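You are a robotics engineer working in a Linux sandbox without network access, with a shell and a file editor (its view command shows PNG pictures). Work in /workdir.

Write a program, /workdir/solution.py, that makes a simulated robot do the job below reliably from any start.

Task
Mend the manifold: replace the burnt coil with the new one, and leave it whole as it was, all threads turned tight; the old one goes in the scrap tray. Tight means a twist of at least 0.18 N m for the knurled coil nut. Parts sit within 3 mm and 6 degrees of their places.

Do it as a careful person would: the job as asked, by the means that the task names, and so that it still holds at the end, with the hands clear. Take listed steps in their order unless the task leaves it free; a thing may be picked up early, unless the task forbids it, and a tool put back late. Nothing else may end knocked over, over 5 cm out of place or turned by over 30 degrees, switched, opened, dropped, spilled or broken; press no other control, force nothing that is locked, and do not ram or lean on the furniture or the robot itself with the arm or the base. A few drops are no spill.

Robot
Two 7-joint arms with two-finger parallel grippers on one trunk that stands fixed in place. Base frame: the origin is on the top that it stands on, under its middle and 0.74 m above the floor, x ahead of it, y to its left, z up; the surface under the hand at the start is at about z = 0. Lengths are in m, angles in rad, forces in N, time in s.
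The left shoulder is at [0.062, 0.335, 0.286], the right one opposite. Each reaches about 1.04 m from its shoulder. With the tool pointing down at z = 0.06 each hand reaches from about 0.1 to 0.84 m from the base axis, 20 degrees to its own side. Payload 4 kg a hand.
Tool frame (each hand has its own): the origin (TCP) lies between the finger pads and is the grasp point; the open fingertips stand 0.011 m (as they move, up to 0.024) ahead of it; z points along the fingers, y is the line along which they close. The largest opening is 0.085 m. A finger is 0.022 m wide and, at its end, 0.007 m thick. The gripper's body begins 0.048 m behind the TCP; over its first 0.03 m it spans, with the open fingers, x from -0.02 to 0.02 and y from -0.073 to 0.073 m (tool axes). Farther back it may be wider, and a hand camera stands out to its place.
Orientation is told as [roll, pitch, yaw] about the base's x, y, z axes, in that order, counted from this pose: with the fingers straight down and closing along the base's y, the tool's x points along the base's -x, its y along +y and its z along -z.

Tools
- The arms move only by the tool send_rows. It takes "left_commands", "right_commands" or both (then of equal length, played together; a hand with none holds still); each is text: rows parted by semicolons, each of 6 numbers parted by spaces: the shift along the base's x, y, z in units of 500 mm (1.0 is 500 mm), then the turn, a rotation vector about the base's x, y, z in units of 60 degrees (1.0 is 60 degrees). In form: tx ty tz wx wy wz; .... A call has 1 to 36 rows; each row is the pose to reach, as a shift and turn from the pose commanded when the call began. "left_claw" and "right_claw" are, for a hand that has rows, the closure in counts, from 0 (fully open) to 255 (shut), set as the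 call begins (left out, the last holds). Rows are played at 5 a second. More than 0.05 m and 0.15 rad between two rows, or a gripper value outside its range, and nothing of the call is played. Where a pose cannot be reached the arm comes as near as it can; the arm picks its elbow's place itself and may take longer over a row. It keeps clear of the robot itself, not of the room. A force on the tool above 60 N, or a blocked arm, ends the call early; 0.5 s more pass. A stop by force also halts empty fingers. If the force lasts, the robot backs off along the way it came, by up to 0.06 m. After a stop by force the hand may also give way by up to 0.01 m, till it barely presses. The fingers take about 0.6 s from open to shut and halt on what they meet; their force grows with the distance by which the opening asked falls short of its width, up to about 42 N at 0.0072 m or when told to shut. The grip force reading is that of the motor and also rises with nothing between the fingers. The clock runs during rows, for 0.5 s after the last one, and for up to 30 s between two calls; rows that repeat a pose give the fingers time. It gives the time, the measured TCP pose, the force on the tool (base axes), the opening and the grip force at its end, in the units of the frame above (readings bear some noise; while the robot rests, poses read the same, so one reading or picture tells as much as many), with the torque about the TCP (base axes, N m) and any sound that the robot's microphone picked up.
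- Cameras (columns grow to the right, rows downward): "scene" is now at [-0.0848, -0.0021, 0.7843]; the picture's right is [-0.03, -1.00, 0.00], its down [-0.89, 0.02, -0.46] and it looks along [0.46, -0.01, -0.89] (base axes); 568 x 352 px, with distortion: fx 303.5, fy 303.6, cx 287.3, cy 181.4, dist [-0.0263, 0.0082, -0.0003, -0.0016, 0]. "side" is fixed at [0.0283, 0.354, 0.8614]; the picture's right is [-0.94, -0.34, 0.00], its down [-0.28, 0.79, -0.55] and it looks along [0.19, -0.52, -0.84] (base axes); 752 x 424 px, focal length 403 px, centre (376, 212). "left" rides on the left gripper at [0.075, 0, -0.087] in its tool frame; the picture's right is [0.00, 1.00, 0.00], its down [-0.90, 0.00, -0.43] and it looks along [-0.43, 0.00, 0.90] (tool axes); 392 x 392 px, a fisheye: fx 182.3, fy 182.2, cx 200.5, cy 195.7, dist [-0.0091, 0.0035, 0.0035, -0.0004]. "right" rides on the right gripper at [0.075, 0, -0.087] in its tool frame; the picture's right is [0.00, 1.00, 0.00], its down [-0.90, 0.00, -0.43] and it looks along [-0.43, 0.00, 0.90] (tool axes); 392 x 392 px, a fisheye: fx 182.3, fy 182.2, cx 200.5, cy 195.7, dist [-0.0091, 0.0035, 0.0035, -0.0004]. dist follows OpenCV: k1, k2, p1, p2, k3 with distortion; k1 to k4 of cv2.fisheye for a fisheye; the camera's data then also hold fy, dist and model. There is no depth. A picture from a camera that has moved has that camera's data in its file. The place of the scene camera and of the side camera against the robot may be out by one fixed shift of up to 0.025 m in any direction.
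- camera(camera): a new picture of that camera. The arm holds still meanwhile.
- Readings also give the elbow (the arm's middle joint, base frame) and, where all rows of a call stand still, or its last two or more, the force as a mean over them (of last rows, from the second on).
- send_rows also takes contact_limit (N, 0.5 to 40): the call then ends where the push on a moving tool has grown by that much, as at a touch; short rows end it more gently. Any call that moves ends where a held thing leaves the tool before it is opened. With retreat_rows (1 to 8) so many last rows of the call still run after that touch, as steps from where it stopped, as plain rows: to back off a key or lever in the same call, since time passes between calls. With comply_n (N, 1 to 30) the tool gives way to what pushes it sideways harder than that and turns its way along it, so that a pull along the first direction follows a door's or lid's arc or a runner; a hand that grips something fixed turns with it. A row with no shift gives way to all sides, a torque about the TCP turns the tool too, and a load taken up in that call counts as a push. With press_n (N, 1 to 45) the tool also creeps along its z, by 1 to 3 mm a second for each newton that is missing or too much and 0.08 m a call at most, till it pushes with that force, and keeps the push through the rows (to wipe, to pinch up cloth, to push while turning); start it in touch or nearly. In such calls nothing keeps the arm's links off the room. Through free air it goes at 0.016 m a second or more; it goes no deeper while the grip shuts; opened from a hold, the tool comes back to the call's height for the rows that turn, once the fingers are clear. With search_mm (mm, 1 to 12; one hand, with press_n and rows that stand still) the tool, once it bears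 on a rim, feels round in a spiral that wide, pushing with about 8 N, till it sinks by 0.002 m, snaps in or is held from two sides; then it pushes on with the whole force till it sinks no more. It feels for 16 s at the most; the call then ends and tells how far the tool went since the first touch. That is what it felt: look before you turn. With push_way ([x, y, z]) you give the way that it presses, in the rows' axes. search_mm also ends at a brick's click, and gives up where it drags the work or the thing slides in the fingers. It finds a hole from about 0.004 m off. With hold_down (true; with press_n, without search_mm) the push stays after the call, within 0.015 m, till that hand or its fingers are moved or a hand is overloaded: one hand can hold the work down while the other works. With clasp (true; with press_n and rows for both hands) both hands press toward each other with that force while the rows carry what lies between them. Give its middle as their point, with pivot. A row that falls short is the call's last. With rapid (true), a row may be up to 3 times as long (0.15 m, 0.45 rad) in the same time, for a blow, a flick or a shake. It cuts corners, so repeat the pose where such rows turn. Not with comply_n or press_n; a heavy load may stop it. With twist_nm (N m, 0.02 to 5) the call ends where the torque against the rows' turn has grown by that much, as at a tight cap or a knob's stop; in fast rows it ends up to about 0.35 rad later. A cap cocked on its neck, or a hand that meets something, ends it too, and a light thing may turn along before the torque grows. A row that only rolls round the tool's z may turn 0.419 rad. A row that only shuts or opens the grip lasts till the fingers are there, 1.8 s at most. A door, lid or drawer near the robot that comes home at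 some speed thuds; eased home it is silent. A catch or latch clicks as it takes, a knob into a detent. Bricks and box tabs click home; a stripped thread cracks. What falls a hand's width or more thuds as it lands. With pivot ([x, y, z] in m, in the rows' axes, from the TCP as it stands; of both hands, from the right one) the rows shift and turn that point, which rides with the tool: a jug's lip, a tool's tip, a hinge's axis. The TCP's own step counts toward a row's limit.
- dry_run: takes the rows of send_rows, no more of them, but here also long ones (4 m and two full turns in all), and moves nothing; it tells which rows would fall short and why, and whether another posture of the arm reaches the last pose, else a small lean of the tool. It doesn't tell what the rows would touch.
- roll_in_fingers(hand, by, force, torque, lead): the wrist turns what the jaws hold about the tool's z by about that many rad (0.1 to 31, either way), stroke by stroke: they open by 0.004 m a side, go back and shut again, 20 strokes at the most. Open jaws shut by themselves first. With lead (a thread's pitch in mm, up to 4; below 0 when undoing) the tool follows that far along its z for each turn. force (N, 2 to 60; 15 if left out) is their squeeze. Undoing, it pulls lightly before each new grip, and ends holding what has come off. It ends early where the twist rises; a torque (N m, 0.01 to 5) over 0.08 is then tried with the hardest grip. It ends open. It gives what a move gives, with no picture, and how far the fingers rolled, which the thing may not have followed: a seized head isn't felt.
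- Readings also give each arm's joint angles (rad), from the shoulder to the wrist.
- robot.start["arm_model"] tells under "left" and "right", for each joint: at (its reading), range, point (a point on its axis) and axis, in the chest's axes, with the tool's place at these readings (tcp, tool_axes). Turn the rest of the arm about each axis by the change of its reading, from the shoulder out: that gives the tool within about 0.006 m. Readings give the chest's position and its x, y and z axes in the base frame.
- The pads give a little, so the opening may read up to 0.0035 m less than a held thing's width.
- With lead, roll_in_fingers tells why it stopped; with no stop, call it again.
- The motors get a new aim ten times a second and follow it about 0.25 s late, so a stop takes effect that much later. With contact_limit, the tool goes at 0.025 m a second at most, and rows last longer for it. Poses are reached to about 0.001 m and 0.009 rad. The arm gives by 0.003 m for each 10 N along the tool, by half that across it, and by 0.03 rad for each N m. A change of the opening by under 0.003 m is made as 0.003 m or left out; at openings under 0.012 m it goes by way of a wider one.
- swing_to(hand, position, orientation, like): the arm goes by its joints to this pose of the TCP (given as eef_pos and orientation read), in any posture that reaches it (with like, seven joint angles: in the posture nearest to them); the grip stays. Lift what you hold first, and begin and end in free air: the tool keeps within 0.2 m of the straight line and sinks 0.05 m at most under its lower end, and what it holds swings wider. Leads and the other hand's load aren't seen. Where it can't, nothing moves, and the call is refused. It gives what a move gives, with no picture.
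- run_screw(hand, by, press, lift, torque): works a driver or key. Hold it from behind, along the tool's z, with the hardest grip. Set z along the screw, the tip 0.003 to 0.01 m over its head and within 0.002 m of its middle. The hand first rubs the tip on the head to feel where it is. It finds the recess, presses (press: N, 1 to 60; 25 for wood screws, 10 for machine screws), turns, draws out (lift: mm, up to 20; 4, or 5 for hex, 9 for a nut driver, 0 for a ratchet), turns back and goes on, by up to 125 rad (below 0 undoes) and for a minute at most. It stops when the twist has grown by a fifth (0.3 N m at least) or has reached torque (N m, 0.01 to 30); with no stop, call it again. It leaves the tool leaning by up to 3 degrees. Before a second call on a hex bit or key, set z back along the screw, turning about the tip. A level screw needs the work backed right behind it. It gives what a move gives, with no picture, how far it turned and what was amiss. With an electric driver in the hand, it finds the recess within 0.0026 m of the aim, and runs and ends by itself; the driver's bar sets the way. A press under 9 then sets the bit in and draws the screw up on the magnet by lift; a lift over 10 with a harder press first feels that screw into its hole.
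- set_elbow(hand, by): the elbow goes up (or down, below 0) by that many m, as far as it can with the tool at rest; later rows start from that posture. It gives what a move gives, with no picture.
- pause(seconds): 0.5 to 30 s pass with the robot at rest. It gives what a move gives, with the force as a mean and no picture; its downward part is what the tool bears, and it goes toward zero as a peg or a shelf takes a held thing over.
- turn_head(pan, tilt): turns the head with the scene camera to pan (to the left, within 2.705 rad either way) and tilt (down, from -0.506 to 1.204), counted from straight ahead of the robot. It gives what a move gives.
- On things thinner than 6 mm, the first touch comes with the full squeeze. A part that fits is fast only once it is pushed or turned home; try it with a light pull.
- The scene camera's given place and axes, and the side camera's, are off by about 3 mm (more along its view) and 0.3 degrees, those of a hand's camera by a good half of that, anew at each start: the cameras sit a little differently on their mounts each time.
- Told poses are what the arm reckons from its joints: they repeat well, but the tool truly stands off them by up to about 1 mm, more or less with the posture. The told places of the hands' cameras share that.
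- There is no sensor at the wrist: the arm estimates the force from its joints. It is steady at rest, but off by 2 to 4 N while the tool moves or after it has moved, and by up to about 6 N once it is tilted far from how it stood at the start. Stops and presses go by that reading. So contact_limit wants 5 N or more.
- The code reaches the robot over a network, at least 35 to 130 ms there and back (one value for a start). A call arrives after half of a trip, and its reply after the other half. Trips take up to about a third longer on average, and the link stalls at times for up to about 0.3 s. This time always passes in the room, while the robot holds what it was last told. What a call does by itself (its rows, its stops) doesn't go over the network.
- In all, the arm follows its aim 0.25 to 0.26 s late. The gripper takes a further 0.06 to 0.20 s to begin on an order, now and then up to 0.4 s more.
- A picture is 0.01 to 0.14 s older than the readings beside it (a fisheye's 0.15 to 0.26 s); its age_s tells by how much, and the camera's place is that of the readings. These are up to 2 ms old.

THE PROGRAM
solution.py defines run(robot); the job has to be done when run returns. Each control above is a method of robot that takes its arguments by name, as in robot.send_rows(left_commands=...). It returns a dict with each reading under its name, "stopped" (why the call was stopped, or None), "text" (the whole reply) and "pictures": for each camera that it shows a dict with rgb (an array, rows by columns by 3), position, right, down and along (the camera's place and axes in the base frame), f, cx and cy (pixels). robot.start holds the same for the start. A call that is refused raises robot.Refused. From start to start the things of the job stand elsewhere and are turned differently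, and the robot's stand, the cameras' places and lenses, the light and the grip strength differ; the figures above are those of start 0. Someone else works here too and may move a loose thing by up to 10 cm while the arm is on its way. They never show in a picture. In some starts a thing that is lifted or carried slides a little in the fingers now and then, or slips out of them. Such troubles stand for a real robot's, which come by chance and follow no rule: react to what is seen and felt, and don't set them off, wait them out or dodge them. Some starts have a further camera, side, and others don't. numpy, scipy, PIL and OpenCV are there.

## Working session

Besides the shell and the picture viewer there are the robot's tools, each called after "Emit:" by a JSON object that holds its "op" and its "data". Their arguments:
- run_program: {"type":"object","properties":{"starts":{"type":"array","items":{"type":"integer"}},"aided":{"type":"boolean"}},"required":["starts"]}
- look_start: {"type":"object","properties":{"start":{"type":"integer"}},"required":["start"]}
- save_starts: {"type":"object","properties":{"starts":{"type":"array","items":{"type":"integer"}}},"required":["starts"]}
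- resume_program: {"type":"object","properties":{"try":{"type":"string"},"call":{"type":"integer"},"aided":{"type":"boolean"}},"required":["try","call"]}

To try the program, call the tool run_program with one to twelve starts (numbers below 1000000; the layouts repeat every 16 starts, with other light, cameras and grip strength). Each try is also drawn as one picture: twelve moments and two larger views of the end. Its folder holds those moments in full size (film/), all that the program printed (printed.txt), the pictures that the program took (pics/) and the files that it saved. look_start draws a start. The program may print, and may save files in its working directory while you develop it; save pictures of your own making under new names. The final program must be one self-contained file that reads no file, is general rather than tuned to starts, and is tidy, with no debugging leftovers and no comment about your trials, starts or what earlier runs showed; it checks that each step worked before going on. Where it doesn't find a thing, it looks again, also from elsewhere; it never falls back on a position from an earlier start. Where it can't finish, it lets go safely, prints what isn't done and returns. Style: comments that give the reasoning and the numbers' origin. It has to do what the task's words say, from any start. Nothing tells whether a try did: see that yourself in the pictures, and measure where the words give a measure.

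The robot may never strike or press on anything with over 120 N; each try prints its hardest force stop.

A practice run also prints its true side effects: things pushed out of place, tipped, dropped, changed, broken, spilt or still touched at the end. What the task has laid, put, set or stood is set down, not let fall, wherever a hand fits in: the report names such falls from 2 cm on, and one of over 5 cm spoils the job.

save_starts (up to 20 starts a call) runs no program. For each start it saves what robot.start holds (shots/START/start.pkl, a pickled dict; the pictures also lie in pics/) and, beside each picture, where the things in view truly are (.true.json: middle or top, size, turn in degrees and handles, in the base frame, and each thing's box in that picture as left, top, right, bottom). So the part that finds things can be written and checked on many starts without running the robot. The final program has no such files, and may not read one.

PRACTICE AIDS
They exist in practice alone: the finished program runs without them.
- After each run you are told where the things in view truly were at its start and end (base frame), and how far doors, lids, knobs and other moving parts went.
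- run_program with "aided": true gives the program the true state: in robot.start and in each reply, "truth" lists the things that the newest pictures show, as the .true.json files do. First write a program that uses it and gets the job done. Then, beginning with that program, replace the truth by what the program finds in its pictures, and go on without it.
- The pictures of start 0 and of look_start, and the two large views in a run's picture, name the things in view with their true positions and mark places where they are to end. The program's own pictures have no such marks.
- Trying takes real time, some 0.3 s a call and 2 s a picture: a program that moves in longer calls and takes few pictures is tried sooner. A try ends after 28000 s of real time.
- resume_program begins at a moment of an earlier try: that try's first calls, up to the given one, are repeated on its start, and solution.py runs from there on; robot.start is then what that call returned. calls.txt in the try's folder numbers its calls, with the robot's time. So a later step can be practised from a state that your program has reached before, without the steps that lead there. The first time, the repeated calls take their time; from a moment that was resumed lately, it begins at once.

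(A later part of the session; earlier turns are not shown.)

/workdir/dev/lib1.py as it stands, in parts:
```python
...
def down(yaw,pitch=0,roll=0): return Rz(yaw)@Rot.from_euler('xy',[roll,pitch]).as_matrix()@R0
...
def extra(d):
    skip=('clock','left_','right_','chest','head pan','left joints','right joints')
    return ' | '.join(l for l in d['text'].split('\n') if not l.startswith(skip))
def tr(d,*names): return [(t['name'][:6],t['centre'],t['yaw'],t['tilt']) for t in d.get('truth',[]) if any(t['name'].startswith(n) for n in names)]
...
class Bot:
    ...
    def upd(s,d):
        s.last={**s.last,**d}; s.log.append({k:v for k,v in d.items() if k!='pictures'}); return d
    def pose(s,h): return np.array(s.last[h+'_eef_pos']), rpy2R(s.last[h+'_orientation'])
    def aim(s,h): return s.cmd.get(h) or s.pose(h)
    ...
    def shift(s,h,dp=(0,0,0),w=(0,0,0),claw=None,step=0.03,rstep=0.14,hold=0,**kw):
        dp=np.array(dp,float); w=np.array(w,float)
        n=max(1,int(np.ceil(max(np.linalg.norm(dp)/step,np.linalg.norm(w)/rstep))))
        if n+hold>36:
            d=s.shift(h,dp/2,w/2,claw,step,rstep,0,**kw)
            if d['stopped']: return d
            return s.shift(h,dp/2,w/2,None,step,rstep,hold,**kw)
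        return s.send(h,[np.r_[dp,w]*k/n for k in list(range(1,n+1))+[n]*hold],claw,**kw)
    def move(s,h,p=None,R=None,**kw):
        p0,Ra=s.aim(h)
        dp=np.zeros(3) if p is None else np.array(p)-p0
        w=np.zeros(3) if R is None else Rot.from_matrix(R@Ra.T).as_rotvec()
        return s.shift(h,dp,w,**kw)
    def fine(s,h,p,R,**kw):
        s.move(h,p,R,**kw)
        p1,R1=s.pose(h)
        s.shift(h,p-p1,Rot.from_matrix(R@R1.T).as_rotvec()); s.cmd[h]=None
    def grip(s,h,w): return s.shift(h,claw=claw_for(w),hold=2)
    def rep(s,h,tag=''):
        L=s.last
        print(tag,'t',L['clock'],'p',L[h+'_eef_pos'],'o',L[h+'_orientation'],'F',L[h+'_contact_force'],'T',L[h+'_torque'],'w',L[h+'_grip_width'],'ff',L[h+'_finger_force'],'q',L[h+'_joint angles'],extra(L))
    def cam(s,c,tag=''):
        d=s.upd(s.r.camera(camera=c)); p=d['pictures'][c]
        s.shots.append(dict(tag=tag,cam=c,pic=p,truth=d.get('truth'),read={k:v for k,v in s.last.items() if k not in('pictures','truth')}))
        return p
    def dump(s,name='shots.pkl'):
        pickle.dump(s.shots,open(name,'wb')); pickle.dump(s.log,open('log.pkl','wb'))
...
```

```bash
cd /workdir; cut -c1-400 runs/008_start0/printed.txt; tail -2 runs/008_start0/calls.txt
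```

```text
ins t 219.4 p [0.2324, -0.0464, 0.0838] o [0.004, 0.0, 0.406] F [1.2, 0.8, 0.9] T [-0.06, 0.14, 0.17] w 0.0333 ff 41.3 q [0.44, 0.934, -1.176, 1.901, 1.011, 1.066, 0.674] stopped in row 25 (left hand): the force on the tool changed by as much as was asked; the commanded pose now lies on the row's line, as far along as the tool got
grip t 227.7 p [0.2704, 0.0696, 0.0264] o [-0.004, -0.002, 0.407] F [-1.1, -0.1, -0.3] T [-0.16, -0.24, -0.02] w 0.0251 ff 41.4 q [0.173, 0.958, -1.101, 2.204, 1.255, 0.876, 0.621] 
over t 234.9 p [0.2322, -0.0464, 0.1352] o [0.0, 0.0, -2.817] F [1.8, 1.8, 0.4] T [-0.37, 0.09, 0.24] w 0.0251 ff 42.2 q [0.803, 0.515, -0.476, 1.862, 0.309, 0.838, -1.761] taken
ins t 238.3 p [0.232, -0.0461, 0.1108] o [0.0, -0.007, -2.815] F [1.1, -1.3, -3.5] T [0.05, 0.01, 0.15] w 0.0251 ff 41.6 q [0.817, 0.555, -0.454, 1.892, 0.33, 0.768, -1.775] stopped in row 14 (left hand): the force on the tool changed by as much as was asked; the commanded pose now lies on the row's line, as far along as the tool got
[('knurle', [0.232, -0.046, 0.092], 93.0, 0), ('knurle', [0.264, -0.124, 0.084], -67.0, 0)]
turned t 243.6 p [0.232, -0.046, 0.1106] o [0.002, 0.0, 0.326] F [-2.2, 0.4, 3.3] T [-0.21, -0.34, 0.24] w 0.0251 ff 41.4 q [0.433, 0.86, -1.176, 1.878, 0.918, 1.077, 0.824] 
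[('knurle', [0.232, -0.046, 0.09], -87.0, 0), ('knurle', [0.264, -0.124, 0.084], -67.0, 0)]
back t 250.2 p [0.232, -0.0458, 0.109] o [0.002, -0.004, -2.81] F [1.0, -0.7, 1.2] T [-0.07, 0.07, 0.03] w 0.0251 ff 2.9 q [1.854, 0.744, 1.121, 1.936, -0.812, 1.004, -0.681] 
turned t 255.4 p [0.2316, -0.0461, 0.1082] o [0.002, -0.002, 0.33] F [-2.2, 1.6, 3.7] T [-0.13, -0.2, 0.23] w 0.0251 ff 40.6 q [1.246, 0.51, 0.148, 1.911, -0.105, 0.73, 1.772] 
[('knurle', [0.232, -0.046, 0.09], 94.0, 0), ('knurle', [0.264, -0.124, 0.084], -67.0, 0)]
back t 262.4 p [0.2331, -0.0456, 0.1068] o [-0.002, 0.002, -2.803] F [-0.7, 3.1, 0.8] T [-0.13, -0.05, 0.08] w 0.0251 ff 3.9 q [1.89, 0.806, 1.211, 1.936, -0.88, 1.065, -0.625] 
turned t 267.6 p [0.2303, -0.0463, 0.1053] o [-0.006, 0.007, 0.331] F [-5.9, 2.7, 2.9] T [-0.49, -0.16, 0.15] w 0.0251 ff 40.4 q [1.306, 0.515, 0.234, 1.923, -0.185, 0.719, 1.848] 
[('knurle', [0.232, -0.046, 0.089], -85.0, 0), ('knurle', [0.264, -0.124, 0.084], -67.0, 0)]
back t 275.0 p [0.2349, -0.0448, 0.104] o [0.0, -0.005, -2.808] F [-0.1, 3.9, 0.1] T [-0.31, 0.09, 0.23] w 0.0251 ff 2.6 q [1.873, 0.801, 1.192, 1.939, -0.881, 1.054, -0.613] 
pulled t 277.1 p [0.2345, -0.0449, 0.1054] o [0.0, -0.007, -2.81] F [-2.4, 4.3, 0.9] T [-0.27, -0.13, 0.22] w 0.0251 ff 40.2 q [1.873, 0.798, 1.192, 1.937, -0.878, 1.056, -0.613] 
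relaxed t 277.8 p [0.2345, -0.0449, 0.1053] o [-0.002, -0.007, -2.81] F [-3.1, 6.1, 3.7] T [-0.25, -0.14, 0.23] w 0.0251 ff 40.5 q [1.871, 0.798, 1.19, 1.936, -0.876, 1.058, -0.614] 
181 277.1 s send_rows
182 277.8 s send_rows
```

```bash
cd /workdir; cat > dev/p8.py <<'EOF'
def run(robot):
    b=Bot(robot); h='left'
    s=np.array([0.2321,-0.0461,0]); yaw=0.4014
    b.grip(h,0.036); b.cmd[h]=None; b.grip(h,0.036); b.cmd[h]=None
    b.fine(h,s+Z*0.108,down(yaw+3.07)); b.rep(h)
    for k in range(4):
        d=b.upd(robot.roll_in_fingers(hand=h,by=31,lead=1.25,force=15,torque=0.25)); b.cmd[h]=None; b.rep(h,'roll'); b.cam(h,'roll'); print(tr(b.last,'knurl','manifold b','burnt'))
        if 'stop' in d['text'] or 'twist' in d['text']: break
    b.dump()
EOF
cat dev/lib1.py dev/p8.py > solution.py
```

```text
(no output)
```

Emit:
{"op": "resume_program", "data": {"try": "runs/008_start0", "call": 182, "aided": true}}

```text
start 0: the program ran to its end; ended at 419 s after 8 calls; force stops 0; side effects: none; picture: runs/009_start0/film.png
truly, at the start (base frame, m): manifold base middle [0.248, -0.085, 0.052], turned -67.0 degrees; new coil middle [0.092, 0.227, 0.022], turned 87.0 degrees; blue coil middle [0.262, -0.124, 0.06], turned -67.0 degrees; knurled coil nut middle [0.232, -0.046, 0.084], turned -67.0 degrees; drain elbow middle [0.238, -0.043, 0.103], turned -67.0 degrees; knurled coil nut middle [0.264, -0.124, 0.084], turned -67.0 degrees; drain elbow middle [0.27, -0.121, 0.103], turned -67.0 degrees; burnt coil middle [0.23, -0.047, 0.06], turned -67.0 degrees; scrap top [0.221, -0.277, 0.004], turned -95.0 degrees; manifold leaflet middle [0.493, -0.056, 0.133], turned -88.0 degrees; scrap tray middle [0.221, -0.277, 0.015],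 turned -95.0 degrees
truly, at the end (base frame, m): manifold base middle [0.248, -0.085, 0.052], turned -68.0 degrees; new coil middle [0.092, 0.227, 0.022], turned 87.0 degrees; blue coil middle [0.262, -0.124, 0.06], turned -68.0 degrees; knurled coil nut middle [0.232, -0.046, 0.083], turned 63.0 degrees; drain elbow middle [0.219, 0.079, 0.01], turned -67.0 degrees; knurled coil nut middle [0.264, -0.123, 0.084], turned -67.0 degrees; drain elbow middle [0.27, -0.121, 0.103], turned -68.0 degrees; burnt coil middle [0.23, -0.047, 0.06], turned -67.0 degrees; scrap top [0.221, -0.277, 0.004], turned -95.0 degrees; spare coil board middle [0.167, 0.167, 0.004], turned -76.0 degrees; scrap tray middle [0.221, -0.277, 0.015], turned -95.0 degrees; manifold leaflet middle [0.493, -0.056, 0.133], turned -88.0 degrees
 t 282.4 p [0.2321, -0.0457, 0.1081] o [0.003, 0.002, -2.81] F [0.2, 1.2, 0.8] T [-0.24, -0.03, 0.25] w 0.036 ff 0.1 q [1.89, 0.792, 1.201, 1.939, -0.869, 1.052, -0.628] 
roll t 353.9 p [0.2315, -0.0461, 0.1046] o [0.009, -0.001, -1.768] F [-1.1, 0.9, 0.4] T [-0.27, -0.35, 0.13] w 0.038 ff 0.2 q [0.438, 0.866, -1.169, 1.892, 0.941, 1.063, 2.896] fingers rolled: 17.82 | strokes: 6
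[('manifo', [0.248, -0.085, 0.052], -68.0, 0), ('knurle', [0.232, -0.046, 0.086], -26.0, 0), ('knurle', [0.264, -0.124, 0.084], -67.0, 0), ('burnt ', [0.23, -0.047, 0.06], -67.0, 0)]
roll t 418.6 p [0.2316, -0.0456, 0.1021] o [-0.01, -0.01, 0.852] F [0.1, 2.8, -1.4] T [-0.54, 0.11, 0.06] w 0.038 ff 0.0 q [0.763, 0.593, -0.557, 1.906, 0.464, 0.766, 0.705] fingers rolled: 10.559 | strokes: 6 | stopped: the twist at the wrist rose to the torque asked for
[('manifo', [0.248, -0.085, 0.052], -68.0, 0), ('knurle', [0.232, -0.046, 0.083], 63.0, 0), ('knurle', [0.264, -0.123, 0.084], -67.0, 0), ('burnt ', [0.23, -0.047, 0.06], -67.0, 0)]
```

```bash
cd /workdir; tail -3 runs/009_start0/calls.txt
```

```text
188 354.0 s camera
189 418.6 s roll_in_fingers
190 418.6 s camera
```

```bash
cd /workdir; cat > dev/p9.py <<'EOF'
def run(robot):
    b=Bot(robot); h='left'
    s=np.array([0.2321,-0.0461,0]); yaw=0.4014
    b.shift(h,w=[0,0,np.pi],rstep=0.4); b.rep(h); b.cmd[h]=None
    b.fine(h,s+Z*0.1035,down(1.35)); b.rep(h)
    b.shift(h,w=[0,0,2.2],rstep=0.4); b.rep(h)
    for k in range(2):
        b.grip(h,0); b.rep(h,'grip')
        d=b.shift(h,[0,0,-0.000625],w=[0,0,-np.pi],rstep=0.3); b.rep(h,'turned'); print(tr(b.last,'knurl','manifold b','burnt'))
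        b.grip(h,0.036); b.shift(h,w=[0,0,np.pi],rstep=0.4)
    b.cam(h); print(tr(b.last,'knurl','manifold b','burnt'))
    for j in range(2):
      b.grip(h,0); b.rep(h,'grip')
      for k in range(20):
        d=b.shift(h,[0,0,-0.00003],w=[0,0,-0.15],rstep=0.05,hold=1); L=b.last; print(k,L[h+'_orientation'][2],L[h+'_torque'],L[h+'_contact_force'],L[h+'_grip_width'],extra(L),[(t[1],t[2]) for t in tr(b.last,'knurl','manifold b','burnt')])
      b.grip(h,0.036); b.shift(h,w=[0,0,3.0],rstep=0.4)
    b.dump()
EOF
cat dev/lib1.py dev/p9.py > solution.py
```

```text
(no output)
```

Emit:
{"op": "resume_program", "data": {"try": "runs/009_start0", "call": 188, "aided": true}}

```text
start 0: the program ran to its end; ended at 447 s after 59 calls; force stops 0; side effects: none; picture: runs/010_start0/film.png
truly, at the start (base frame, m): manifold base middle [0.248, -0.085, 0.052], turned -67.0 degrees; new coil middle [0.092, 0.227, 0.022], turned 87.0 degrees; blue coil middle [0.262, -0.124, 0.06], turned -67.0 degrees; knurled coil nut middle [0.232, -0.046, 0.084], turned -67.0 degrees; drain elbow middle [0.238, -0.043, 0.103], turned -67.0 degrees; knurled coil nut middle [0.264, -0.124, 0.084], turned -67.0 degrees; drain elbow middle [0.27, -0.121, 0.103], turned -67.0 degrees; burnt coil middle [0.23, -0.047, 0.06], turned -67.0 degrees; scrap top [0.221, -0.277, 0.004], turned -95.0 degrees; manifold leaflet middle [0.493, -0.056, 0.133], turned -88.0 degrees; scrap tray middle [0.221, -0.277, 0.015], turned -95.0 degrees
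truly, at the end (base frame, m): manifold base middle [0.248, -0.085, 0.052], turned -68.0 degrees; new coil middle [0.092, 0.227, 0.022], turned 87.0 degrees; blue coil middle [0.262, -0.124, 0.06], turned -68.0 degrees; knurled coil nut middle [0.232, -0.046, 0.083], turned 48.0 degrees; drain elbow middle [0.219, 0.079, 0.01], turned -67.0 degrees; knurled coil nut middle [0.264, -0.123, 0.084], turned -68.0 degrees; drain elbow middle [0.27, -0.121, 0.103], turned -68.0 degrees; burnt coil middle [0.23, -0.047, 0.06], turned -69.0 degrees; scrap top [0.221, -0.277, 0.004], turned -95.0 degrees; spare coil board middle [0.167, 0.167, 0.004], turned -76.0 degrees; scrap tray middle [0.221, -0.277, 0.015], turned -95.0 degrees; manifold leaflet middle [0.493, -0.056, 0.133], turned -88.0 degrees
[0.232, -0.046, 0.084], 105.0), ([0.264, -0.123, 0.084], -67.0), ([0.23, -0.047, 0.06], -67.0)]
7 2.349 [-0.23, -0.1, 0.14] [0.2, -1.2, 1.8] 0.0257  [([0.248, -0.085, 0.052], -68.0), ([0.232, -0.046, 0.084], 96.0), ([0.264, -0.123, 0.084], -67.0), ([0.23, -0.047, 0.06], -67.0)]
8 2.202 [-0.05, -0.11, 0.14] [0.0, -3.2, 0.6] 0.0257  [([0.248, -0.085, 0.052], -68.0), ([0.232, -0.046, 0.084], 87.0), ([0.264, -0.123, 0.084], -67.0), ([0.23, -0.047, 0.06], -67.0)]
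9 2.052 [-0.15, -0.28, 0.05] [-1.2, -1.8, 1.9] 0.0257  [([0.248, -0.085, 0.052], -68.0), ([0.232, -0.046, 0.084], 78.0), ([0.264, -0.123, 0.084], -67.0), ([0.23, -0.047, 0.06], -67.0)]
10 1.906 [-0.32, -0.38, 0.41] [-2.8, -0.5, 1.1] 0.0257  [([0.248, -0.085, 0.052], -68.0), ([0.232, -0.046, 0.083], 70.0), ([0.264, -0.123, 0.084], -67.0), ([0.23, -0.047, 0.06], -67.0)]
11 1.754 [-0.16, -0.33, 0.43] [-2.2, -3.9, -0.2] 0.0257  [([0.248, -0.085, 0.052], -68.0), ([0.232, -0.046, 0.083], 61.0), ([0.264, -0.123, 0.084], -67.0), ([0.23, -0.047, 0.06], -68.0)]
12 1.611 [-0.2, -0.4, 0.54] [-3.9, -2.2, 2.2] 0.0257  [([0.248, -0.085, 0.052], -68.0), ([0.232, -0.046, 0.083], 54.0), ([0.264, -0.123, 0.084], -67.0), ([0.23, -0.047, 0.06], -68.0)]
13 1.461 [-0.04, 0.39, 0.48] [-0.8, -1.3, -2.5] 0.0261  [([0.248, -0.085, 0.052], -68.0), ([0.232, -0.046, 0.083], 53.0), ([0.264, -0.123, 0.084], -68.0), ([0.23, -0.047, 0.06], -68.0)]
14 1.309 [-0.33, -0.07, 0.29] [-4.1, 0.9, 0.0] 0.0257  [([0.248, -0.085, 0.052], -68.0), ([0.232, -0.046, 0.083], 53.0), ([0.264, -0.123, 0.084], -68.0), ([0.23, -0.047, 0.06], -68.0)]
15 1.164 [-0.27, 0.02, 0.53] [-2.8, 0.7, -0.6] 0.0251  [([0.248, -0.085, 0.052], -68.0), ([0.232, -0.046, 0.083], 52.0), ([0.264, -0.123, 0.084], -68.0), ([0.23, -0.047, 0.06], -68.0)]
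16 1.016 [-0.4, -0.07, 0.49] [-2.7, 1.7, 0.3] 0.0257  [([0.248, -0.085, 0.052], -68.0), ([0.232, -0.046, 0.083], 49.0), ([0.264, -0.123, 0.084], -68.0), ([0.23, -0.047, 0.06], -68.0)]
17 0.862 [-0.09, -0.16, 0.48] [-1.6, 2.1, 1.4] 0.0261  [([0.248, -0.085, 0.052], -68.0), ([0.232, -0.046, 0.083], 49.0), ([0.264, -0.123, 0.084], -68.0), ([0.23, -0.047, 0.06], -68.0)]
18 0.707 [-0.23, -0.37, 0.33] [-0.5, 0.8, 1.5] 0.0257  [([0.248, -0.085, 0.052], -68.0), ([0.232, -0.046, 0.083], 49.0), ([0.264, -0.123, 0.084], -68.0), ([0.23, -0.047, 0.06], -69.0)]
19 0.566 [-0.45, -0.27, 0.49] [-0.9, 2.0, 0.9] 0.0251  [([0.248, -0.085, 0.052], -68.0), ([0.232, -0.046, 0.083], 48.0), ([0.264, -0.123, 0.084], -68.0), ([0.23, -0.047, 0.06], -69.0)]
```

```bash
cd /workdir; cut -c1-260 runs/010_start0/printed.txt
```

```text
 t 356.6 p [0.2318, -0.0472, 0.1048] o [0.009, 0.004, 1.378] F [-0.5, -0.4, -0.9] T [-0.05, -0.15, 0.24] w 0.038 ff 0.0 q [1.845, 0.756, 1.115, 1.932, -0.827, 1.007, 1.422] 
 t 358.2 p [0.2325, -0.0455, 0.1041] o [0.0, 0.001, 1.346] F [-1.7, 1.4, -0.7] T [-0.27, -0.39, 0.15] w 0.038 ff 0.1 q [1.847, 0.749, 1.107, 1.941, -0.817, 0.988, 1.449] 
 t 361.3 p [0.2324, -0.0458, 0.1037] o [0.0, 0.002, -2.731] F [0.1, -0.1, 1.4] T [-0.09, -0.05, 0.17] w 0.038 ff 0.1 q [1.885, 0.805, 1.197, 1.939, -0.88, 1.051, -0.7] 
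grip t 362.9 p [0.2323, -0.0456, 0.1038] o [0.0, 0.002, -2.731] F [-0.3, 1.0, -0.8] T [-0.22, -0.05, 0.09] w 0.0257 ff 41.8 q [1.887, 0.805, 1.197, 1.941, -0.88, 1.052, -0.7] 
turned t 365.8 p [0.2315, -0.046, 0.103] o [-0.005, 0.002, 0.399] F [-2.6, 0.5, -1.8] T [-0.09, -0.1, 0.11] w 0.0257 ff 41.6 q [0.611, 0.667, -0.789, 1.901, 0.63, 0.836, 1.011] 
[('manifo', [0.248, -0.085, 0.052], -68.0, 0), ('knurle', [0.232, -0.046, 0.085], 154.0, 0), ('knurle', [0.264, -0.124, 0.084], -68.0, 0), ('burnt ', [0.23, -0.047, 0.06], -67.0, 0)]
grip t 371.6 p [0.2327, -0.0455, 0.1034] o [-0.002, 0.004, -2.733] F [0.4, 1.5, 1.1] T [-0.25, -0.29, 0.07] w 0.0257 ff 42.1 q [1.885, 0.803, 1.192, 1.939, -0.874, 1.047, -0.703] 
turned t 374.6 p [0.2314, -0.046, 0.1027] o [-0.003, 0.005, 0.4] F [-2.4, -1.8, 0.0] T [0.05, -0.15, 0.06] w 0.0251 ff 41.9 q [0.674, 0.628, -0.679, 1.901, 0.536, 0.796, 1.098] 
[('manifo', [0.248, -0.085, 0.052], -68.0, 0), ('knurle', [0.232, -0.046, 0.084], -26.0, 0), ('knurle', [0.264, -0.123, 0.084], -67.0, 0), ('burnt ', [0.23, -0.047, 0.06], -67.0, 0)]
[('manifo', [0.248, -0.085, 0.052], -68.0, 0), ('knurle', [0.232, -0.046, 0.084], -25.0, 0), ('knurle', [0.264, -0.123, 0.084], -67.0, 0), ('burnt ', [0.23, -0.047, 0.06], -67.0, 0)]
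grip t 380.5 p [0.2324, -0.0455, 0.1029] o [-0.002, 0.003, -2.73] F [-1.8, 1.7, 2.3] T [-0.41, -0.29, 0.19] w 0.0257 ff 41.3 q [1.892, 0.817, 1.21, 1.941, -0.89, 1.059, -0.691] 
0 -2.887 [-0.47, -0.19, 0.1] [-0.3, 2.2, 2.2] 0.0257  [([0.248, -0.085, 0.052], -68.0), ([0.232, -0.046, 0.084], -34.0), ([0.264, -0.123, 0.084], -67.0), ([0.23, -0.047, 0.06], -67.0)]
1 -3.032 [-0.21, -0.14, 0.24] [-0.3, 0.8, 2.0] 0.0257  [([0.248, -0.085, 0.052], -68.0), ([0.232, -0.046, 0.084], -43.0), ([0.264, -0.123, 0.084], -67.0), ([0.23, -0.047, 0.06], -67.0)]
2 3.099 [0.05, -0.21, 0.18] [0.3, -0.8, 1.4] 0.0257  [([0.248, -0.085, 0.052], -68.0), ([0.232, -0.046, 0.084], -51.0), ([0.264, -0.123, 0.084], -67.0), ([0.23, -0.047, 0.06], -67.0)]
3 2.952 [-0.2, -0.04, 0.11] [0.6, 0.9, -1.1] 0.0257  [([0.248, -0.085, 0.052], -68.0), ([0.232, -0.046, 0.084], -60.0), ([0.264, -0.123, 0.084], -67.0), ([0.23, -0.047, 0.06], -67.0)]
4 2.801 [-0.22, -0.18, 0.2] [-0.5, 0.5, 0.3] 0.0257  [([0.248, -0.085, 0.052], -68.0), ([0.232, -0.046, 0.084], -68.0), ([0.264, -0.123, 0.084], -67.0), ([0.23, -0.047, 0.06], -67.0)]
5 2.653 [-0.13, -0.03, 0.18] [-0.8, -0.3, 2.2] 0.0251  [([0.248, -0.085, 0.052], -68.0), ([0.232, -0.046, 0.084], -77.0), ([0.264, -0.123, 0.084], -67.0), ([0.23, -0.047, 0.06], -67.0)]
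6 2.498 [-0.25, -0.3, 0.12] [-1.9, 2.2, -0.7] 0.0251  [([0.248, -0.085, 0.052], -68.0), ([0.232, -0.046, 0.084], -85.0), ([0.264, -0.123, 0.084], -67.0), ([0.23, -0.047, 0.06], -67.0)]
7 2.356 [-0.35, -0.24, 0.08] [-0.6, 1.0, 1.0] 0.0251  [([0.248, -0.085, 0.052], -68.0), ([0.232, -0.046, 0.084], -93.0), ([0.264, -0.123, 0.084], -67.0), ([0.23, -0.047, 0.06], -67.0)]
8 2.197 [0.09, -0.41, 0.03] [-3.6, -2.8, -0.8] 0.0251  [([0.248, -0.085, 0.052], -68.0), ([0.232, -0.046, 0.084], -102.0), ([0.264, -0.123, 0.084], -67.0), ([0.23, -0.047, 0.06], -67.0)]
9 2.051 [-0.03, -0.48, 0.01] [-5.1, -2.0, 1.4] 0.0251  [([0.248, -0.085, 0.052], -68.0), ([0.232, -0.046, 0.084], -110.0), ([0.264, -0.123, 0.084], -67.0), ([0.23, -0.047, 0.06], -67.0)]
10 1.899 [-0.28, -0.41, 0.28] [-4.0, -0.9, 0.7] 0.0251  [([0.248, -0.085, 0.052], -68.0), ([0.232, -0.046, 0.084], -119.0), ([0.264, -0.123, 0.084], -67.0), ([0.23, -0.047, 0.06], -67.0)]
11 1.752 [-0.01, -0.03, 0.25] [-3.3, -3.8, -1.0] 0.0251  [([0.248, -0.085, 0.052], -68.0), ([0.232, -0.046, 0.084], -127.0), ([0.264, -0.123, 0.084], -67.0), ([0.23, -0.047, 0.06], -67.0)]
12 1.6 [-0.47, -0.33, 0.26] [-3.2, -0.8, 0.1] 0.0251  [([0.248, -0.085, 0.052], -68.0), ([0.232, -0.046, 0.084], -136.0), ([0.264, -0.123, 0.084], -67.0), ([0.23, -0.047, 0.06], -67.0)]
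13 1.447 [-0.07, -0.38, 0.09] [-3.0, -1.5, 2.0] 0.0251  [([0.248, -0.085, 0.052], -68.0), ([0.232, -0.046, 0.084], -144.0), ([0.264, -0.123, 0.084], -67.0), ([0.23, -0.047, 0.06], -67.0)]
14 1.3 [-0.21, -0.43, 0.08] [-3.5, -1.7, 2.2] 0.0251  [([0.248, -0.085, 0.052], -68.0), ([0.232, -0.046, 0.084], -153.0), ([0.264, -0.123, 0.084], -67.0), ([0.23, -0.047, 0.06], -67.0)]
15 1.152 [-0.21, -0.23, 0.07] [-1.8, 0.4, -0.9] 0.0251  [([0.248, -0.085, 0.052], -68.0), ([0.232, -0.046, 0.084], -161.0), ([0.264, -0.123, 0.084], -67.0), ([0.23, -0.047, 0.06], -67.0)]
16 1.004 [-0.25, -0.53, 0.06] [-5.1, 0.1, 0.4] 0.0251  [([0.248, -0.085, 0.052], -68.0), ([0.232, -0.046, 0.084], -169.0), ([0.264, -0.123, 0.084], -67.0), ([0.23, -0.047, 0.06], -67.0)]
17 0.847 [-0.19, -0.18, 0.13] [-3.3, -0.7, 1.1] 0.0251  [([0.248, -0.085, 0.052], -68.0), ([0.232, -0.046, 0.084], -178.0), ([0.264, -0.123, 0.084], -67.0), ([0.23, -0.047, 0.06], -67.0)]
18 0.7 [-0.37, -0.32, 0.24] [-4.5, -0.3, 0.4] 0.0251  [([0.248, -0.085, 0.052], -68.0), ([0.232, -0.046, 0.084], 174.0), ([0.264, -0.123, 0.084], -67.0), ([0.23, -0.047, 0.06], -67.0)]
19 0.55 [-0.55, -0.05, 0.03] [-3.7, 0.8, -1.0] 0.0251  [([0.248, -0.085, 0.052], -68.0), ([0.232, -0.046, 0.084], 165.0), ([0.264, -0.123, 0.084], -67.0), ([0.23, -0.047, 0.06], -67.0)]
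grip t 414.3 p [0.2324, -0.0454, 0.1025] o [0.002, 0.007, -2.733] F [-0.1, 3.0, -1.3] T [-0.48, 0.1, 0.11] w 0.0257 ff 42.1 q [1.895, 0.817, 1.213, 1.944, -0.894, 1.056, -0.688] 
0 -2.883 [-0.12, -0.24, 0.07] [-0.9, 0.0, -1.7] 0.0257  [([0.248, -0.085, 0.052], -68.0), ([0.232, -0.046, 0.084], 156.0), ([0.264, -0.123, 0.084], -67.0), ([0.23, -0.047, 0.06], -67.0)]
1 -3.03 [-0.57, -0.11, 0.08] [-0.6, 2.8, -0.2] 0.0257  [([0.248, -0.085, 0.052], -68.0), ([0.232, -0.046, 0.084], 148.0), ([0.264, -0.123, 0.084], -67.0), ([0.23, -0.047, 0.06], -67.0)]
2 3.099 [-0.32, -0.13, 0.25] [-1.1, 2.1, 3.9] 0.0257  [([0.248, -0.085, 0.052], -68.0), ([0.232, -0.046, 0.084], 139.0), ([0.264, -0.123, 0.084], -67.0), ([0.23, -0.047, 0.06], -67.0)]
3 2.953 [-0.26, -0.35, 0.07] [-1.4, 1.6, -0.3] 0.0257  [([0.248, -0.085, 0.052], -68.0), ([0.232, -0.046, 0.084], 131.0), ([0.264, -0.123, 0.084], -67.0), ([0.23, -0.047, 0.06], -67.0)]
4 2.805 [-0.18, -0.26, 0.04] [-1.2, 0.7, 1.6] 0.0257  [([0.248, -0.085, 0.052], -68.0), ([0.232, -0.046, 0.084], 122.0), ([0.264, -0.123, 0.084], -67.0), ([0.23, -0.047, 0.06], -67.0)]
5 2.651 [-0.27, -0.08, 0.28] [-0.8, 1.1, 0.6] 0.0257  [([0.248, -0.085, 0.052], -68.0), ([0.232, -0.046, 0.084], 113.0), ([0.264, -0.123, 0.084], -67.0), ([0.23, -0.047, 0.06], -67.0)]
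6 2.506 [0.02, -0.22, 0.07] [-0.7, -0.5, -0.9] 0.0257  [([0.248, -0.085, 0.052], -68.0), ([0.232, -0.046, 0.084], 105.0), ([0.264, -0.123, 0.084], -67.0), ([0.23, -0.047, 0.06], -67.0)]
7 2.349 [-0.23, -0.1, 0.14] [0.2, -1.2, 1.8] 0.0257  [([0.248, -0.085, 0.052], -68.0), ([0.232, -0.046, 0.084], 96.0), ([0.264, -0.123, 0.084], -67.0), ([0.23, -0.047, 0.06], -67.0)]
8 2.202 [-0.05, -0.11, 0.14] [0.0, -3.2, 0.6] 0.0257  [([0.248, -0.085, 0.052], -68.0), ([0.232, -0.046, 0.084], 87.0), ([0.264, -0.123, 0.084], -67.0), ([0.23, -0.047, 0.06], -67.0)]
9 2.052 [-0.15, -0.28, 0.05] [-1.2, -1.8, 1.9] 0.0257  [([0.248, -0.085, 0.052], -68.0), ([0.232, -0.046, 0.084], 78.0), ([0.264, -0.123, 0.084], -67.0), ([0.23, -0.047, 0.06], -67.0)]
10 1.906 [-0.32, -0.38, 0.41] [-2.8, -0.5, 1.1] 0.0257  [([0.248, -0.085, 0.052], -68.0), ([0.232, -0.046, 0.083], 70.0), ([0.264, -0.123, 0.084], -67.0), ([0.23, -0.047, 0.06], -67.0)]
11 1.754 [-0.16, -0.33, 0.43] [-2.2, -3.9, -0.2] 0.0257  [([0.248, -0.085, 0.052], -68.0), ([0.232, -0.046, 0.083], 61.0), ([0.264, -0.123, 0.084], -67.0), ([0.23, -0.047, 0.06], -68.0)]
12 1.611 [-0.2, -0.4, 0.54] [-3.9, -2.2, 2.2] 0.0257  [([0.248, -0.085, 0.052], -68.0), ([0.232, -0.046, 0.083], 54.0), ([0.264, -0.123, 0.084], -67.0), ([0.23, -0.047, 0.06], -68.0)]
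13 1.461 [-0.04, 0.39, 0.48] [-0.8, -1.3, -2.5] 0.0261  [([0.248, -0.085, 0.052], -68.0), ([0.232, -0.046, 0.083], 53.0), ([0.264, -0.123, 0.084], -68.0), ([0.23, -0.047, 0.06], -68.0)]
14 1.309 [-0.33, -0.07, 0.29] [-4.1, 0.9, 0.0] 0.0257  [([0.248, -0.085, 0.052], -68.0), ([0.232, -0.046, 0.083], 53.0), ([0.264, -0.123, 0.084], -68.0), ([0.23, -0.047, 0.06], -68.0)]
15 1.164 [-0.27, 0.02, 0.53] [-2.8, 0.7, -0.6] 0.0251  [([0.248, -0.085, 0.052], -68.0), ([0.232, -0.046, 0.083], 52.0), ([0.264, -0.123, 0.084], -68.0), ([0.23, -0.047, 0.06], -68.0)]
16 1.016 [-0.4, -0.07, 0.49] [-2.7, 1.7, 0.3] 0.0257  [([0.248, -0.085, 0.052], -68.0), ([0.232, -0.046, 0.083], 49.0), ([0.264, -0.123, 0.084], -68.0), ([0.23, -0.047, 0.06], -68.0)]
17 0.862 [-0.09, -0.16, 0.48] [-1.6, 2.1, 1.4] 0.0261  [([0.248, -0.085, 0.052], -68.0), ([0.232, -0.046, 0.083], 49.0), ([0.264, -0.123, 0.084], -68.0), ([0.23, -0.047, 0.06], -68.0)]
18 0.707 [-0.23, -0.37, 0.33] [-0.5, 0.8, 1.5] 0.0257  [([0.248, -0.085, 0.052], -68.0), ([0.232, -0.046, 0.083], 49.0), ([0.264, -0.123, 0.084], -68.0), ([0.23, -0.047, 0.06], -69.0)]
19 0.566 [-0.45, -0.27, 0.49] [-0.9, 2.0, 0.9] 0.0251  [([0.248, -0.085, 0.052], -68.0), ([0.232, -0.046, 0.083], 48.0), ([0.264, -0.123, 0.084], -68.0), ([0.23, -0.047, 0.06], -69.0)]
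```

```bash
cd /workdir; tail -2 runs/010_start0/calls.txt; cat > dev/p10.py <<'EOF'
def run(robot):
    b=Bot(robot); h='left'
    s=np.array([0.2319,-0.0459,0]); yaw=np.radians(22.4)
    ex=np.array([np.sin(yaw),-np.cos(yaw),0]); ey=np.array([np.cos(yaw),np.sin(yaw),0])
    b.shift(h,[0,0,0.05]); b.shift(h,w=[0,0,-3.1],rstep=0.4)
    park=np.array([0.2127,0.0764,0])
    b.move(h,park+Z*0.15,down(0.403)); b.fine(h,park+Z*0.0255,down(0.403)); b.grip(h,0); b.rep(h,'grip'); b.cam(h,'el')
    b.shift(h,[0,0,0.125])
    for off in [(0,0),(0.001,0),(0.002,0),(0,0.0015),(0,-0.0015),(-0.0015,0)]:
        p=s+off[0]*ex+off[1]*ey
        b.fine(h,p+Z*0.136,down(yaw)); b.rep(h,'over %s'%(off,)); b.cam(h,'el')
        d=b.shift(h,[0,0,-0.024],step=0.002,contact_limit=5); b.rep(h,'ins'); print(tr(b.last,'drain'))
        if off==(0,0):
          for k in range(6):
            d=b.shift(h,[0,0,-0.001],hold=2); b.rep(h,'push'); print(tr(b.last,'drain'))
        else:
            d=b.shift(h,[0,0,-0.015],step=0.002,contact_limit=18); b.rep(h,'push'); print(tr(b.last,'drain'))
        b.cam(h,'el')
        d=b.shift(h,[0,0,0.025],step=0.002); b.rep(h,'pull'); b.cmd[h]=None
    b.dump()
EOF
cat dev/lib1.py dev/p10.py > solution.py
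```

```text
246 443.6 s send_rows
247 446.8 s send_rows
```

Emit:
{"op": "resume_program", "data": {"try": "runs/010_start0", "call": 247, "aided": true}}

```text
start 0: the program ran to its end; ended at 516 s after 55 calls; force stops 0; side effects: vb elbow1 is still touched; picture: runs/011_start0/film.png
truly, at the start (base frame, m): manifold base middle [0.248, -0.085, 0.052], turned -67.0 degrees; new coil middle [0.092, 0.227, 0.022], turned 87.0 degrees; blue coil middle [0.262, -0.124, 0.06], turned -67.0 degrees; knurled coil nut middle [0.232, -0.046, 0.084], turned -67.0 degrees; drain elbow middle [0.238, -0.043, 0.103], turned -67.0 degrees; knurled coil nut middle [0.264, -0.124, 0.084], turned -67.0 degrees; drain elbow middle [0.27, -0.121, 0.103], turned -67.0 degrees; burnt coil middle [0.23, -0.047, 0.06], turned -67.0 degrees; scrap top [0.221, -0.277, 0.004], turned -95.0 degrees; manifold leaflet middle [0.493, -0.056, 0.133], turned -88.0 degrees; scrap tray middle [0.221, -0.277, 0.015], turned -95.0 degrees
truly, at the end (base frame, m): manifold base middle [0.248, -0.084, 0.052], turned -68.0 degrees; new coil middle [0.092, 0.227, 0.022], turned 87.0 degrees; blue coil middle [0.262, -0.124, 0.06], turned -68.0 degrees; knurled coil nut middle [0.232, -0.045, 0.083], turned 48.0 degrees; drain elbow middle [0.239, -0.042, 0.129], turned -68.0 degrees; knurled coil nut middle [0.263, -0.123, 0.084], turned -68.0 degrees; drain elbow middle [0.27, -0.12, 0.103], turned -68.0 degrees; burnt coil middle [0.23, -0.046, 0.06], turned -69.0 degrees; scrap top [0.221, -0.277, 0.004], turned -95.0 degrees; manifold leaflet middle [0.493, -0.056, 0.133], turned -88.0 degrees; spare coil board middle [0.167, 0.167, 0.004], turned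 -76.0 degrees; scrap tray middle [0.221, -0.277, 0.015], turned -95.0 degrees
682, -1.052, 1.826, 0.681, 1.051, 0.963] 
over (0, -0.0015) t 499.7 p [0.23, -0.0465, 0.1368] o [0.004, 0.0, 0.391] F [1.1, 2.5, -0.3] T [-0.3, 0.05, 0.08] w 0.0158 ff 41.4 q [0.489, 0.703, -1.025, 1.848, 0.709, 1.012, 0.935] 
ins t 501.6 p [0.2308, -0.0463, 0.1285] o [0.002, 0.0, 0.391] F [0.7, 2.5, -0.7] T [-0.39, 0.02, 0.1] w 0.0158 ff 41.5 q [0.496, 0.714, -1.009, 1.859, 0.724, 0.991, 0.925] stopped in row 6 (left hand): the force on the tool changed by as much as was asked; the commanded pose now lies on the row's line, as far along as the tool got
[('drain ', [0.237, -0.044, 0.113], -68.0, 0), ('drain ', [0.27, -0.121, 0.103], -68.0, 0)]
push t 503.4 p [0.231, -0.0463, 0.1282] o [0.002, -0.007, 0.39] F [-0.8, 1.4, 0.9] T [-0.13, -0.16, 0.07] w 0.0158 ff 41.8 q [0.503, 0.71, -1.004, 1.862, 0.728, 0.99, 0.92] stopped in row 6 (left hand): the force on the tool changed by as much as was asked; the commanded pose now lies on the row's line, as far along as the tool got
[('drain ', [0.237, -0.044, 0.112], -68.0, 0), ('drain ', [0.27, -0.121, 0.103], -68.0, 0)]
pull t 506.6 p [0.231, -0.0464, 0.153] o [0.003, 0.0, 0.393] F [-0.4, 2.3, 0.0] T [-0.39, -0.14, 0.15] w 0.0158 ff 41.6 q [0.473, 0.679, -1.045, 1.824, 0.675, 1.051, 0.965] 
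over (-0.0015, 0) t 508.2 p [0.2318, -0.0444, 0.136] o [-0.007, -0.003, 0.391] F [0.4, 0.9, 0.8] T [-0.28, -0.01, 0.07] w 0.0158 ff 41.7 q [0.483, 0.693, -1.018, 1.864, 0.712, 0.993, 0.935] 
ins t 510.5 p [0.232, -0.0452, 0.122] o [-0.007, -0.003, 0.391] F [0.6, -0.7, -1.8] T [-0.17, -0.2, 0.15] w 0.0158 ff 41.9 q [0.501, 0.714, -0.991, 1.88, 0.738, 0.96, 0.915] stopped in row 8 (left hand): the force on the tool changed by as much as was asked; the commanded pose now lies on the row's line, as far along as the tool got
[('drain ', [0.238, -0.043, 0.106], -68.0, 0), ('drain ', [0.27, -0.121, 0.103], -68.0, 0)]
push t 512.5 p [0.2319, -0.0458, 0.119] o [-0.009, -0.003, 0.391] F [0.3, -1.1, -0.9] T [-0.13, -0.23, 0.18] w 0.0158 ff 42.1 q [0.506, 0.717, -0.984, 1.883, 0.745, 0.951, 0.909] heard: snap | stopped in row 7 (left hand): the force on the tool changed by as much as was asked; the commanded pose now lies on the row's line, as far along as the tool got
[('drain ', [0.238, -0.043, 0.103], -68.0, 0), ('drain ', [0.27, -0.121, 0.103], -68.0, 0)]
pull t 515.8 p [0.2322, -0.0443, 0.1446] o [-0.004, 0.0, 0.391] F [1.0, 1.2, 1.8] T [-0.28, 0.08, 0.2] w 0.0158 ff 42.0 q [0.475, 0.681, -1.028, 1.848, 0.689, 1.014, 0.958] heard: pop
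```

```bash
cd /workdir; sed -e 's/ q \[[^]]*\]//' -e 's/stopped in row \([0-9]*\).*got/STOP \1/' runs/011_start0/printed.txt | cut -c1-260
```

```text
grip t 456.2 p [0.2131, 0.076, 0.0263] o [0.004, 0.002, 0.396] F [1.8, 0.9, 0.3] T [-0.23, 0.16, 0.01] w 0.0158 ff 41.8 
over (0, 0) t 460.3 p [0.2322, -0.0451, 0.136] o [0.0, 0.0, 0.387] F [1.4, 2.5, -0.1] T [-0.45, 0.09, -0.04] w 0.0158 ff 42.0 
ins t 462.6 p [0.2324, -0.0454, 0.1243] o [0.0, 0.0, 0.389] F [1.2, 1.3, 1.0] T [-0.33, 0.06, 0.1] w 0.0158 ff 41.5 STOP 8
[('drain ', [0.239, -0.043, 0.108], -68.0, 0), ('drain ', [0.27, -0.121, 0.103], -68.0, 0)]
push t 463.8 p [0.2321, -0.0457, 0.123] o [0.0, 0.0, 0.387] F [0.3, 0.4, 0.7] T [-0.25, -0.11, 0.19] w 0.0158 ff 42.0 
[('drain ', [0.238, -0.043, 0.107], -68.0, 0), ('drain ', [0.27, -0.121, 0.103], -68.0, 0)]
push t 465.0 p [0.2322, -0.0455, 0.122] o [0.0, 0.0, 0.387] F [-0.1, -0.6, -0.1] T [-0.07, -0.1, 0.23] w 0.0158 ff 41.8 
[('drain ', [0.238, -0.043, 0.106], -68.0, 0), ('drain ', [0.27, -0.121, 0.103], -68.0, 0)]
push t 466.2 p [0.2319, -0.0454, 0.1209] o [0.0, 0.0, 0.387] F [1.3, -0.6, 0.6] T [-0.03, 0.06, 0.16] w 0.0158 ff 41.9 
[('drain ', [0.238, -0.043, 0.105], -68.0, 0), ('drain ', [0.27, -0.121, 0.103], -68.0, 0)]
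push t 467.4 p [0.2323, -0.0455, 0.1201] o [0.0, 0.0, 0.389] F [0.4, 0.1, 1.4] T [-0.17, 0.02, 0.19] w 0.0158 ff 42.0 
[('drain ', [0.238, -0.043, 0.104], -68.0, 0), ('drain ', [0.27, -0.121, 0.103], -68.0, 0)]
push t 468.5 p [0.2323, -0.0455, 0.12] o [0.0, 0.0, 0.388] F [0.3, 0.6, 3.2] T [-0.16, 0.02, 0.19] w 0.0158 ff 41.5 
[('drain ', [0.238, -0.043, 0.104], -68.0, 0), ('drain ', [0.27, -0.121, 0.103], -68.0, 0)]
push t 469.7 p [0.2323, -0.0457, 0.12] o [0.0, 0.0, 0.388] F [0.1, 1.0, 5.5] T [-0.13, 0.02, 0.19] w 0.0158 ff 42.1 
[('drain ', [0.238, -0.043, 0.104], -68.0, 0), ('drain ', [0.27, -0.121, 0.103], -68.0, 0)]
pull t 473.0 p [0.2323, -0.045, 0.1425] o [0.0, 0.0, 0.389] F [1.4, 2.6, -1.8] T [-0.41, 0.04, 0.04] w 0.0158 ff 42.2 
over (0.001, 0) t 474.5 p [0.2324, -0.0463, 0.1362] o [-0.007, 0.003, 0.398] F [0.4, 1.0, 0.3] T [-0.18, 0.06, 0.19] w 0.0158 ff 41.5 
ins t 476.4 p [0.2322, -0.0464, 0.1283] o [-0.007, 0.003, 0.397] F [1.3, 0.2, 0.8] T [0.09, 0.2, 0.13] w 0.0158 ff 41.6 STOP 6
[('drain ', [0.239, -0.044, 0.112], -67.0, 1), ('drain ', [0.27, -0.121, 0.103], -68.0, 0)]
push t 478.1 p [0.2322, -0.0464, 0.1283] o [-0.007, 0.002, 0.397] F [0.3, 1.7, 0.4] T [-0.1, -0.03, 0.11] w 0.0158 ff 41.9 STOP 6
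[('drain ', [0.239, -0.044, 0.112], -67.0, 0), ('drain ', [0.27, -0.121, 0.103], -68.0, 0)]
pull t 481.3 p [0.2321, -0.046, 0.1533] o [-0.007, 0.0, 0.396] F [0.8, 1.1, 0.8] T [-0.16, 0.07, 0.05] w 0.0158 ff 41.8 
over (0.002, 0) t 482.9 p [0.2326, -0.048, 0.1361] o [0.002, -0.002, 0.388] F [0.1, 0.9, 1.3] T [-0.14, 0.06, 0.07] w 0.0158 ff 41.3 
ins t 484.6 p [0.2328, -0.0486, 0.13] o [0.002, -0.002, 0.388] F [1.2, 1.6, 0.7] T [-0.19, 0.13, 0.14] w 0.0158 ff 42.4 STOP 6
[('drain ', [0.239, -0.046, 0.114], -68.0, 0), ('drain ', [0.27, -0.121, 0.103], -68.0, 0)]
push t 486.3 p [0.233, -0.0486, 0.1299] o [0.0, -0.004, 0.388] F [1.5, 0.8, 1.1] T [-0.15, 0.31, 0.15] w 0.0158 ff 41.8 STOP 6
[('drain ', [0.239, -0.046, 0.114], -68.0, 0), ('drain ', [0.27, -0.121, 0.103], -68.0, 0)]
pull t 489.6 p [0.2325, -0.048, 0.1551] o [0.0, -0.002, 0.388] F [0.2, 1.3, 0.3] T [-0.31, -0.05, 0.09] w 0.0158 ff 42.1 
over (0, 0.0015) t 491.2 p [0.2339, -0.0447, 0.1359] o [0.005, 0.002, 0.395] F [1.2, -0.3, -0.3] T [0.05, 0.07, 0.0] w 0.0158 ff 41.9 
ins t 493.0 p [0.2332, -0.0455, 0.1282] o [0.005, 0.002, 0.395] F [-0.1, 0.3, 0.3] T [-0.15, -0.03, 0.12] w 0.0158 ff 42.1 STOP 6
[('drain ', [0.239, -0.043, 0.112], -67.0, 0), ('drain ', [0.27, -0.121, 0.103], -68.0, 0)]
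push t 494.9 p [0.2333, -0.0455, 0.1282] o [0.005, 0.002, 0.395] F [0.5, 0.9, 3.2] T [-0.07, 0.09, 0.08] w 0.0158 ff 41.8 STOP 7
[('drain ', [0.239, -0.043, 0.112], -67.0, 1), ('drain ', [0.27, -0.121, 0.103], -68.0, 0)]
pull t 498.2 p [0.2337, -0.0447, 0.1527] o [0.003, 0.002, 0.395] F [-0.6, 2.5, 1.0] T [-0.35, -0.28, 0.07] w 0.0158 ff 41.9 
over (0, -0.0015) t 499.7 p [0.23, -0.0465, 0.1368] o [0.004, 0.0, 0.391] F [1.1, 2.5, -0.3] T [-0.3, 0.05, 0.08] w 0.0158 ff 41.4 
ins t 501.6 p [0.2308, -0.0463, 0.1285] o [0.002, 0.0, 0.391] F [0.7, 2.5, -0.7] T [-0.39, 0.02, 0.1] w 0.0158 ff 41.5 STOP 6
[('drain ', [0.237, -0.044, 0.113], -68.0, 0), ('drain ', [0.27, -0.121, 0.103], -68.0, 0)]
push t 503.4 p [0.231, -0.0463, 0.1282] o [0.002, -0.007, 0.39] F [-0.8, 1.4, 0.9] T [-0.13, -0.16, 0.07] w 0.0158 ff 41.8 STOP 6
[('drain ', [0.237, -0.044, 0.112], -68.0, 0), ('drain ', [0.27, -0.121, 0.103], -68.0, 0)]
pull t 506.6 p [0.231, -0.0464, 0.153] o [0.003, 0.0, 0.393] F [-0.4, 2.3, 0.0] T [-0.39, -0.14, 0.15] w 0.0158 ff 41.6 
over (-0.0015, 0) t 508.2 p [0.2318, -0.0444, 0.136] o [-0.007, -0.003, 0.391] F [0.4, 0.9, 0.8] T [-0.28, -0.01, 0.07] w 0.0158 ff 41.7 
ins t 510.5 p [0.232, -0.0452, 0.122] o [-0.007, -0.003, 0.391] F [0.6, -0.7, -1.8] T [-0.17, -0.2, 0.15] w 0.0158 ff 41.9 STOP 8
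[('drain ', [0.238, -0.043, 0.106], -68.0, 0), ('drain ', [0.27, -0.121, 0.103], -68.0, 0)]
push t 512.5 p [0.2319, -0.0458, 0.119] o [-0.009, -0.003, 0.391] F [0.3, -1.1, -0.9] T [-0.13, -0.23, 0.18] w 0.0158 ff 42.1 heard: snap | STOP 7
[('drain ', [0.238, -0.043, 0.103], -68.0, 0), ('drain ', [0.27, -0.121, 0.103], -68.0, 0)]
pull t 515.8 p [0.2322, -0.0443, 0.1446] o [-0.004, 0.0, 0.391] F [1.0, 1.2, 1.8] T [-0.28, 0.08, 0.2] w 0.0158 ff 42.0 heard: pop
```

Emit:
{"op": "save_starts", "data": {"starts": [16,17,18,19,20,25,32,41,48,57,100,101,102,103,104,105,106,107,108,109]}}

```text
shots/16: start.pkl, pics/000_scene.true.json, pics/000_right.true.json, pics/000_left.true.json, pics/000_side.true.json
shots/17: start.pkl, pics/000_scene.true.json, pics/000_right.true.json, pics/000_left.true.json, pics/000_side.true.json
shots/18: start.pkl, pics/000_scene.true.json, pics/000_right.true.json, pics/000_left.true.json, pics/000_side.true.json
shots/19: start.pkl, pics/000_scene.true.json, pics/000_right.true.json, pics/000_left.true.json, pics/000_side.true.json
shots/20: start.pkl, pics/000_scene.true.json, pics/000_right.true.json, pics/000_left.true.json, pics/000_side.true.json
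shots/25: start.pkl, pics/000_scene.true.json, pics/000_right.true.json, pics/000_left.true.json, pics/000_side.true.json
shots/32: start.pkl, pics/000_scene.true.json, pics/000_right.true.json, pics/000_left.true.json, pics/000_side.true.json
shots/41: start.pkl, pics/000_scene.true.json, pics/000_right.true.json, pics/000_left.true.json, pics/000_side.true.json
shots/48: start.pkl, pics/000_scene.true.json, pics/000_right.true.json, pics/000_left.true.json, pics/000_side.true.json
shots/57: start.pkl, pics/000_scene.true.json, pics/000_right.true.json, pics/000_left.true.json, pics/000_side.true.json
shots/100: start.pkl, pics/000_scene.true.json, pics/000_right.true.json, pics/000_left.true.json, pics/000_side.true.json
shots/101: start.pkl, pics/000_scene.true.json, pics/000_right.true.json, pics/000_left.true.json, pics/000_side.true.json
shots/102: start.pkl, pics/000_scene.true.json, pics/000_right.true.json, pics/000_left.true.json, pics/000_side.true.json
shots/103: start.pkl, pics/000_scene.true.json, pics/000_right.true.json, pics/000_left.true.json, pics/000_side.true.json
shots/104: start.pkl, pics/000_scene.true.json, pics/000_right.true.json, pics/000_left.true.json, pics/000_side.true.json
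shots/105: start.pkl, pics/000_scene.true.json, pics/000_right.true.json, pics/000_left.true.json, pics/000_side.true.json
shots/106: start.pkl, pics/000_scene.true.json, pics/000_right.true.json, pics/000_left.true.json, pics/000_side.true.json
shots/107: start.pkl, pics/000_scene.true.json, pics/000_right.true.json, pics/000_left.true.json, pics/000_side.true.json
shots/108: start.pkl, pics/000_scene.true.json, pics/000_right.true.json, pics/000_left.true.json, pics/000_side.true.json
shots/109: start.pkl, pics/000_scene.true.json, pics/000_right.true.json, pics/000_left.true.json, pics/000_side.true.json
```

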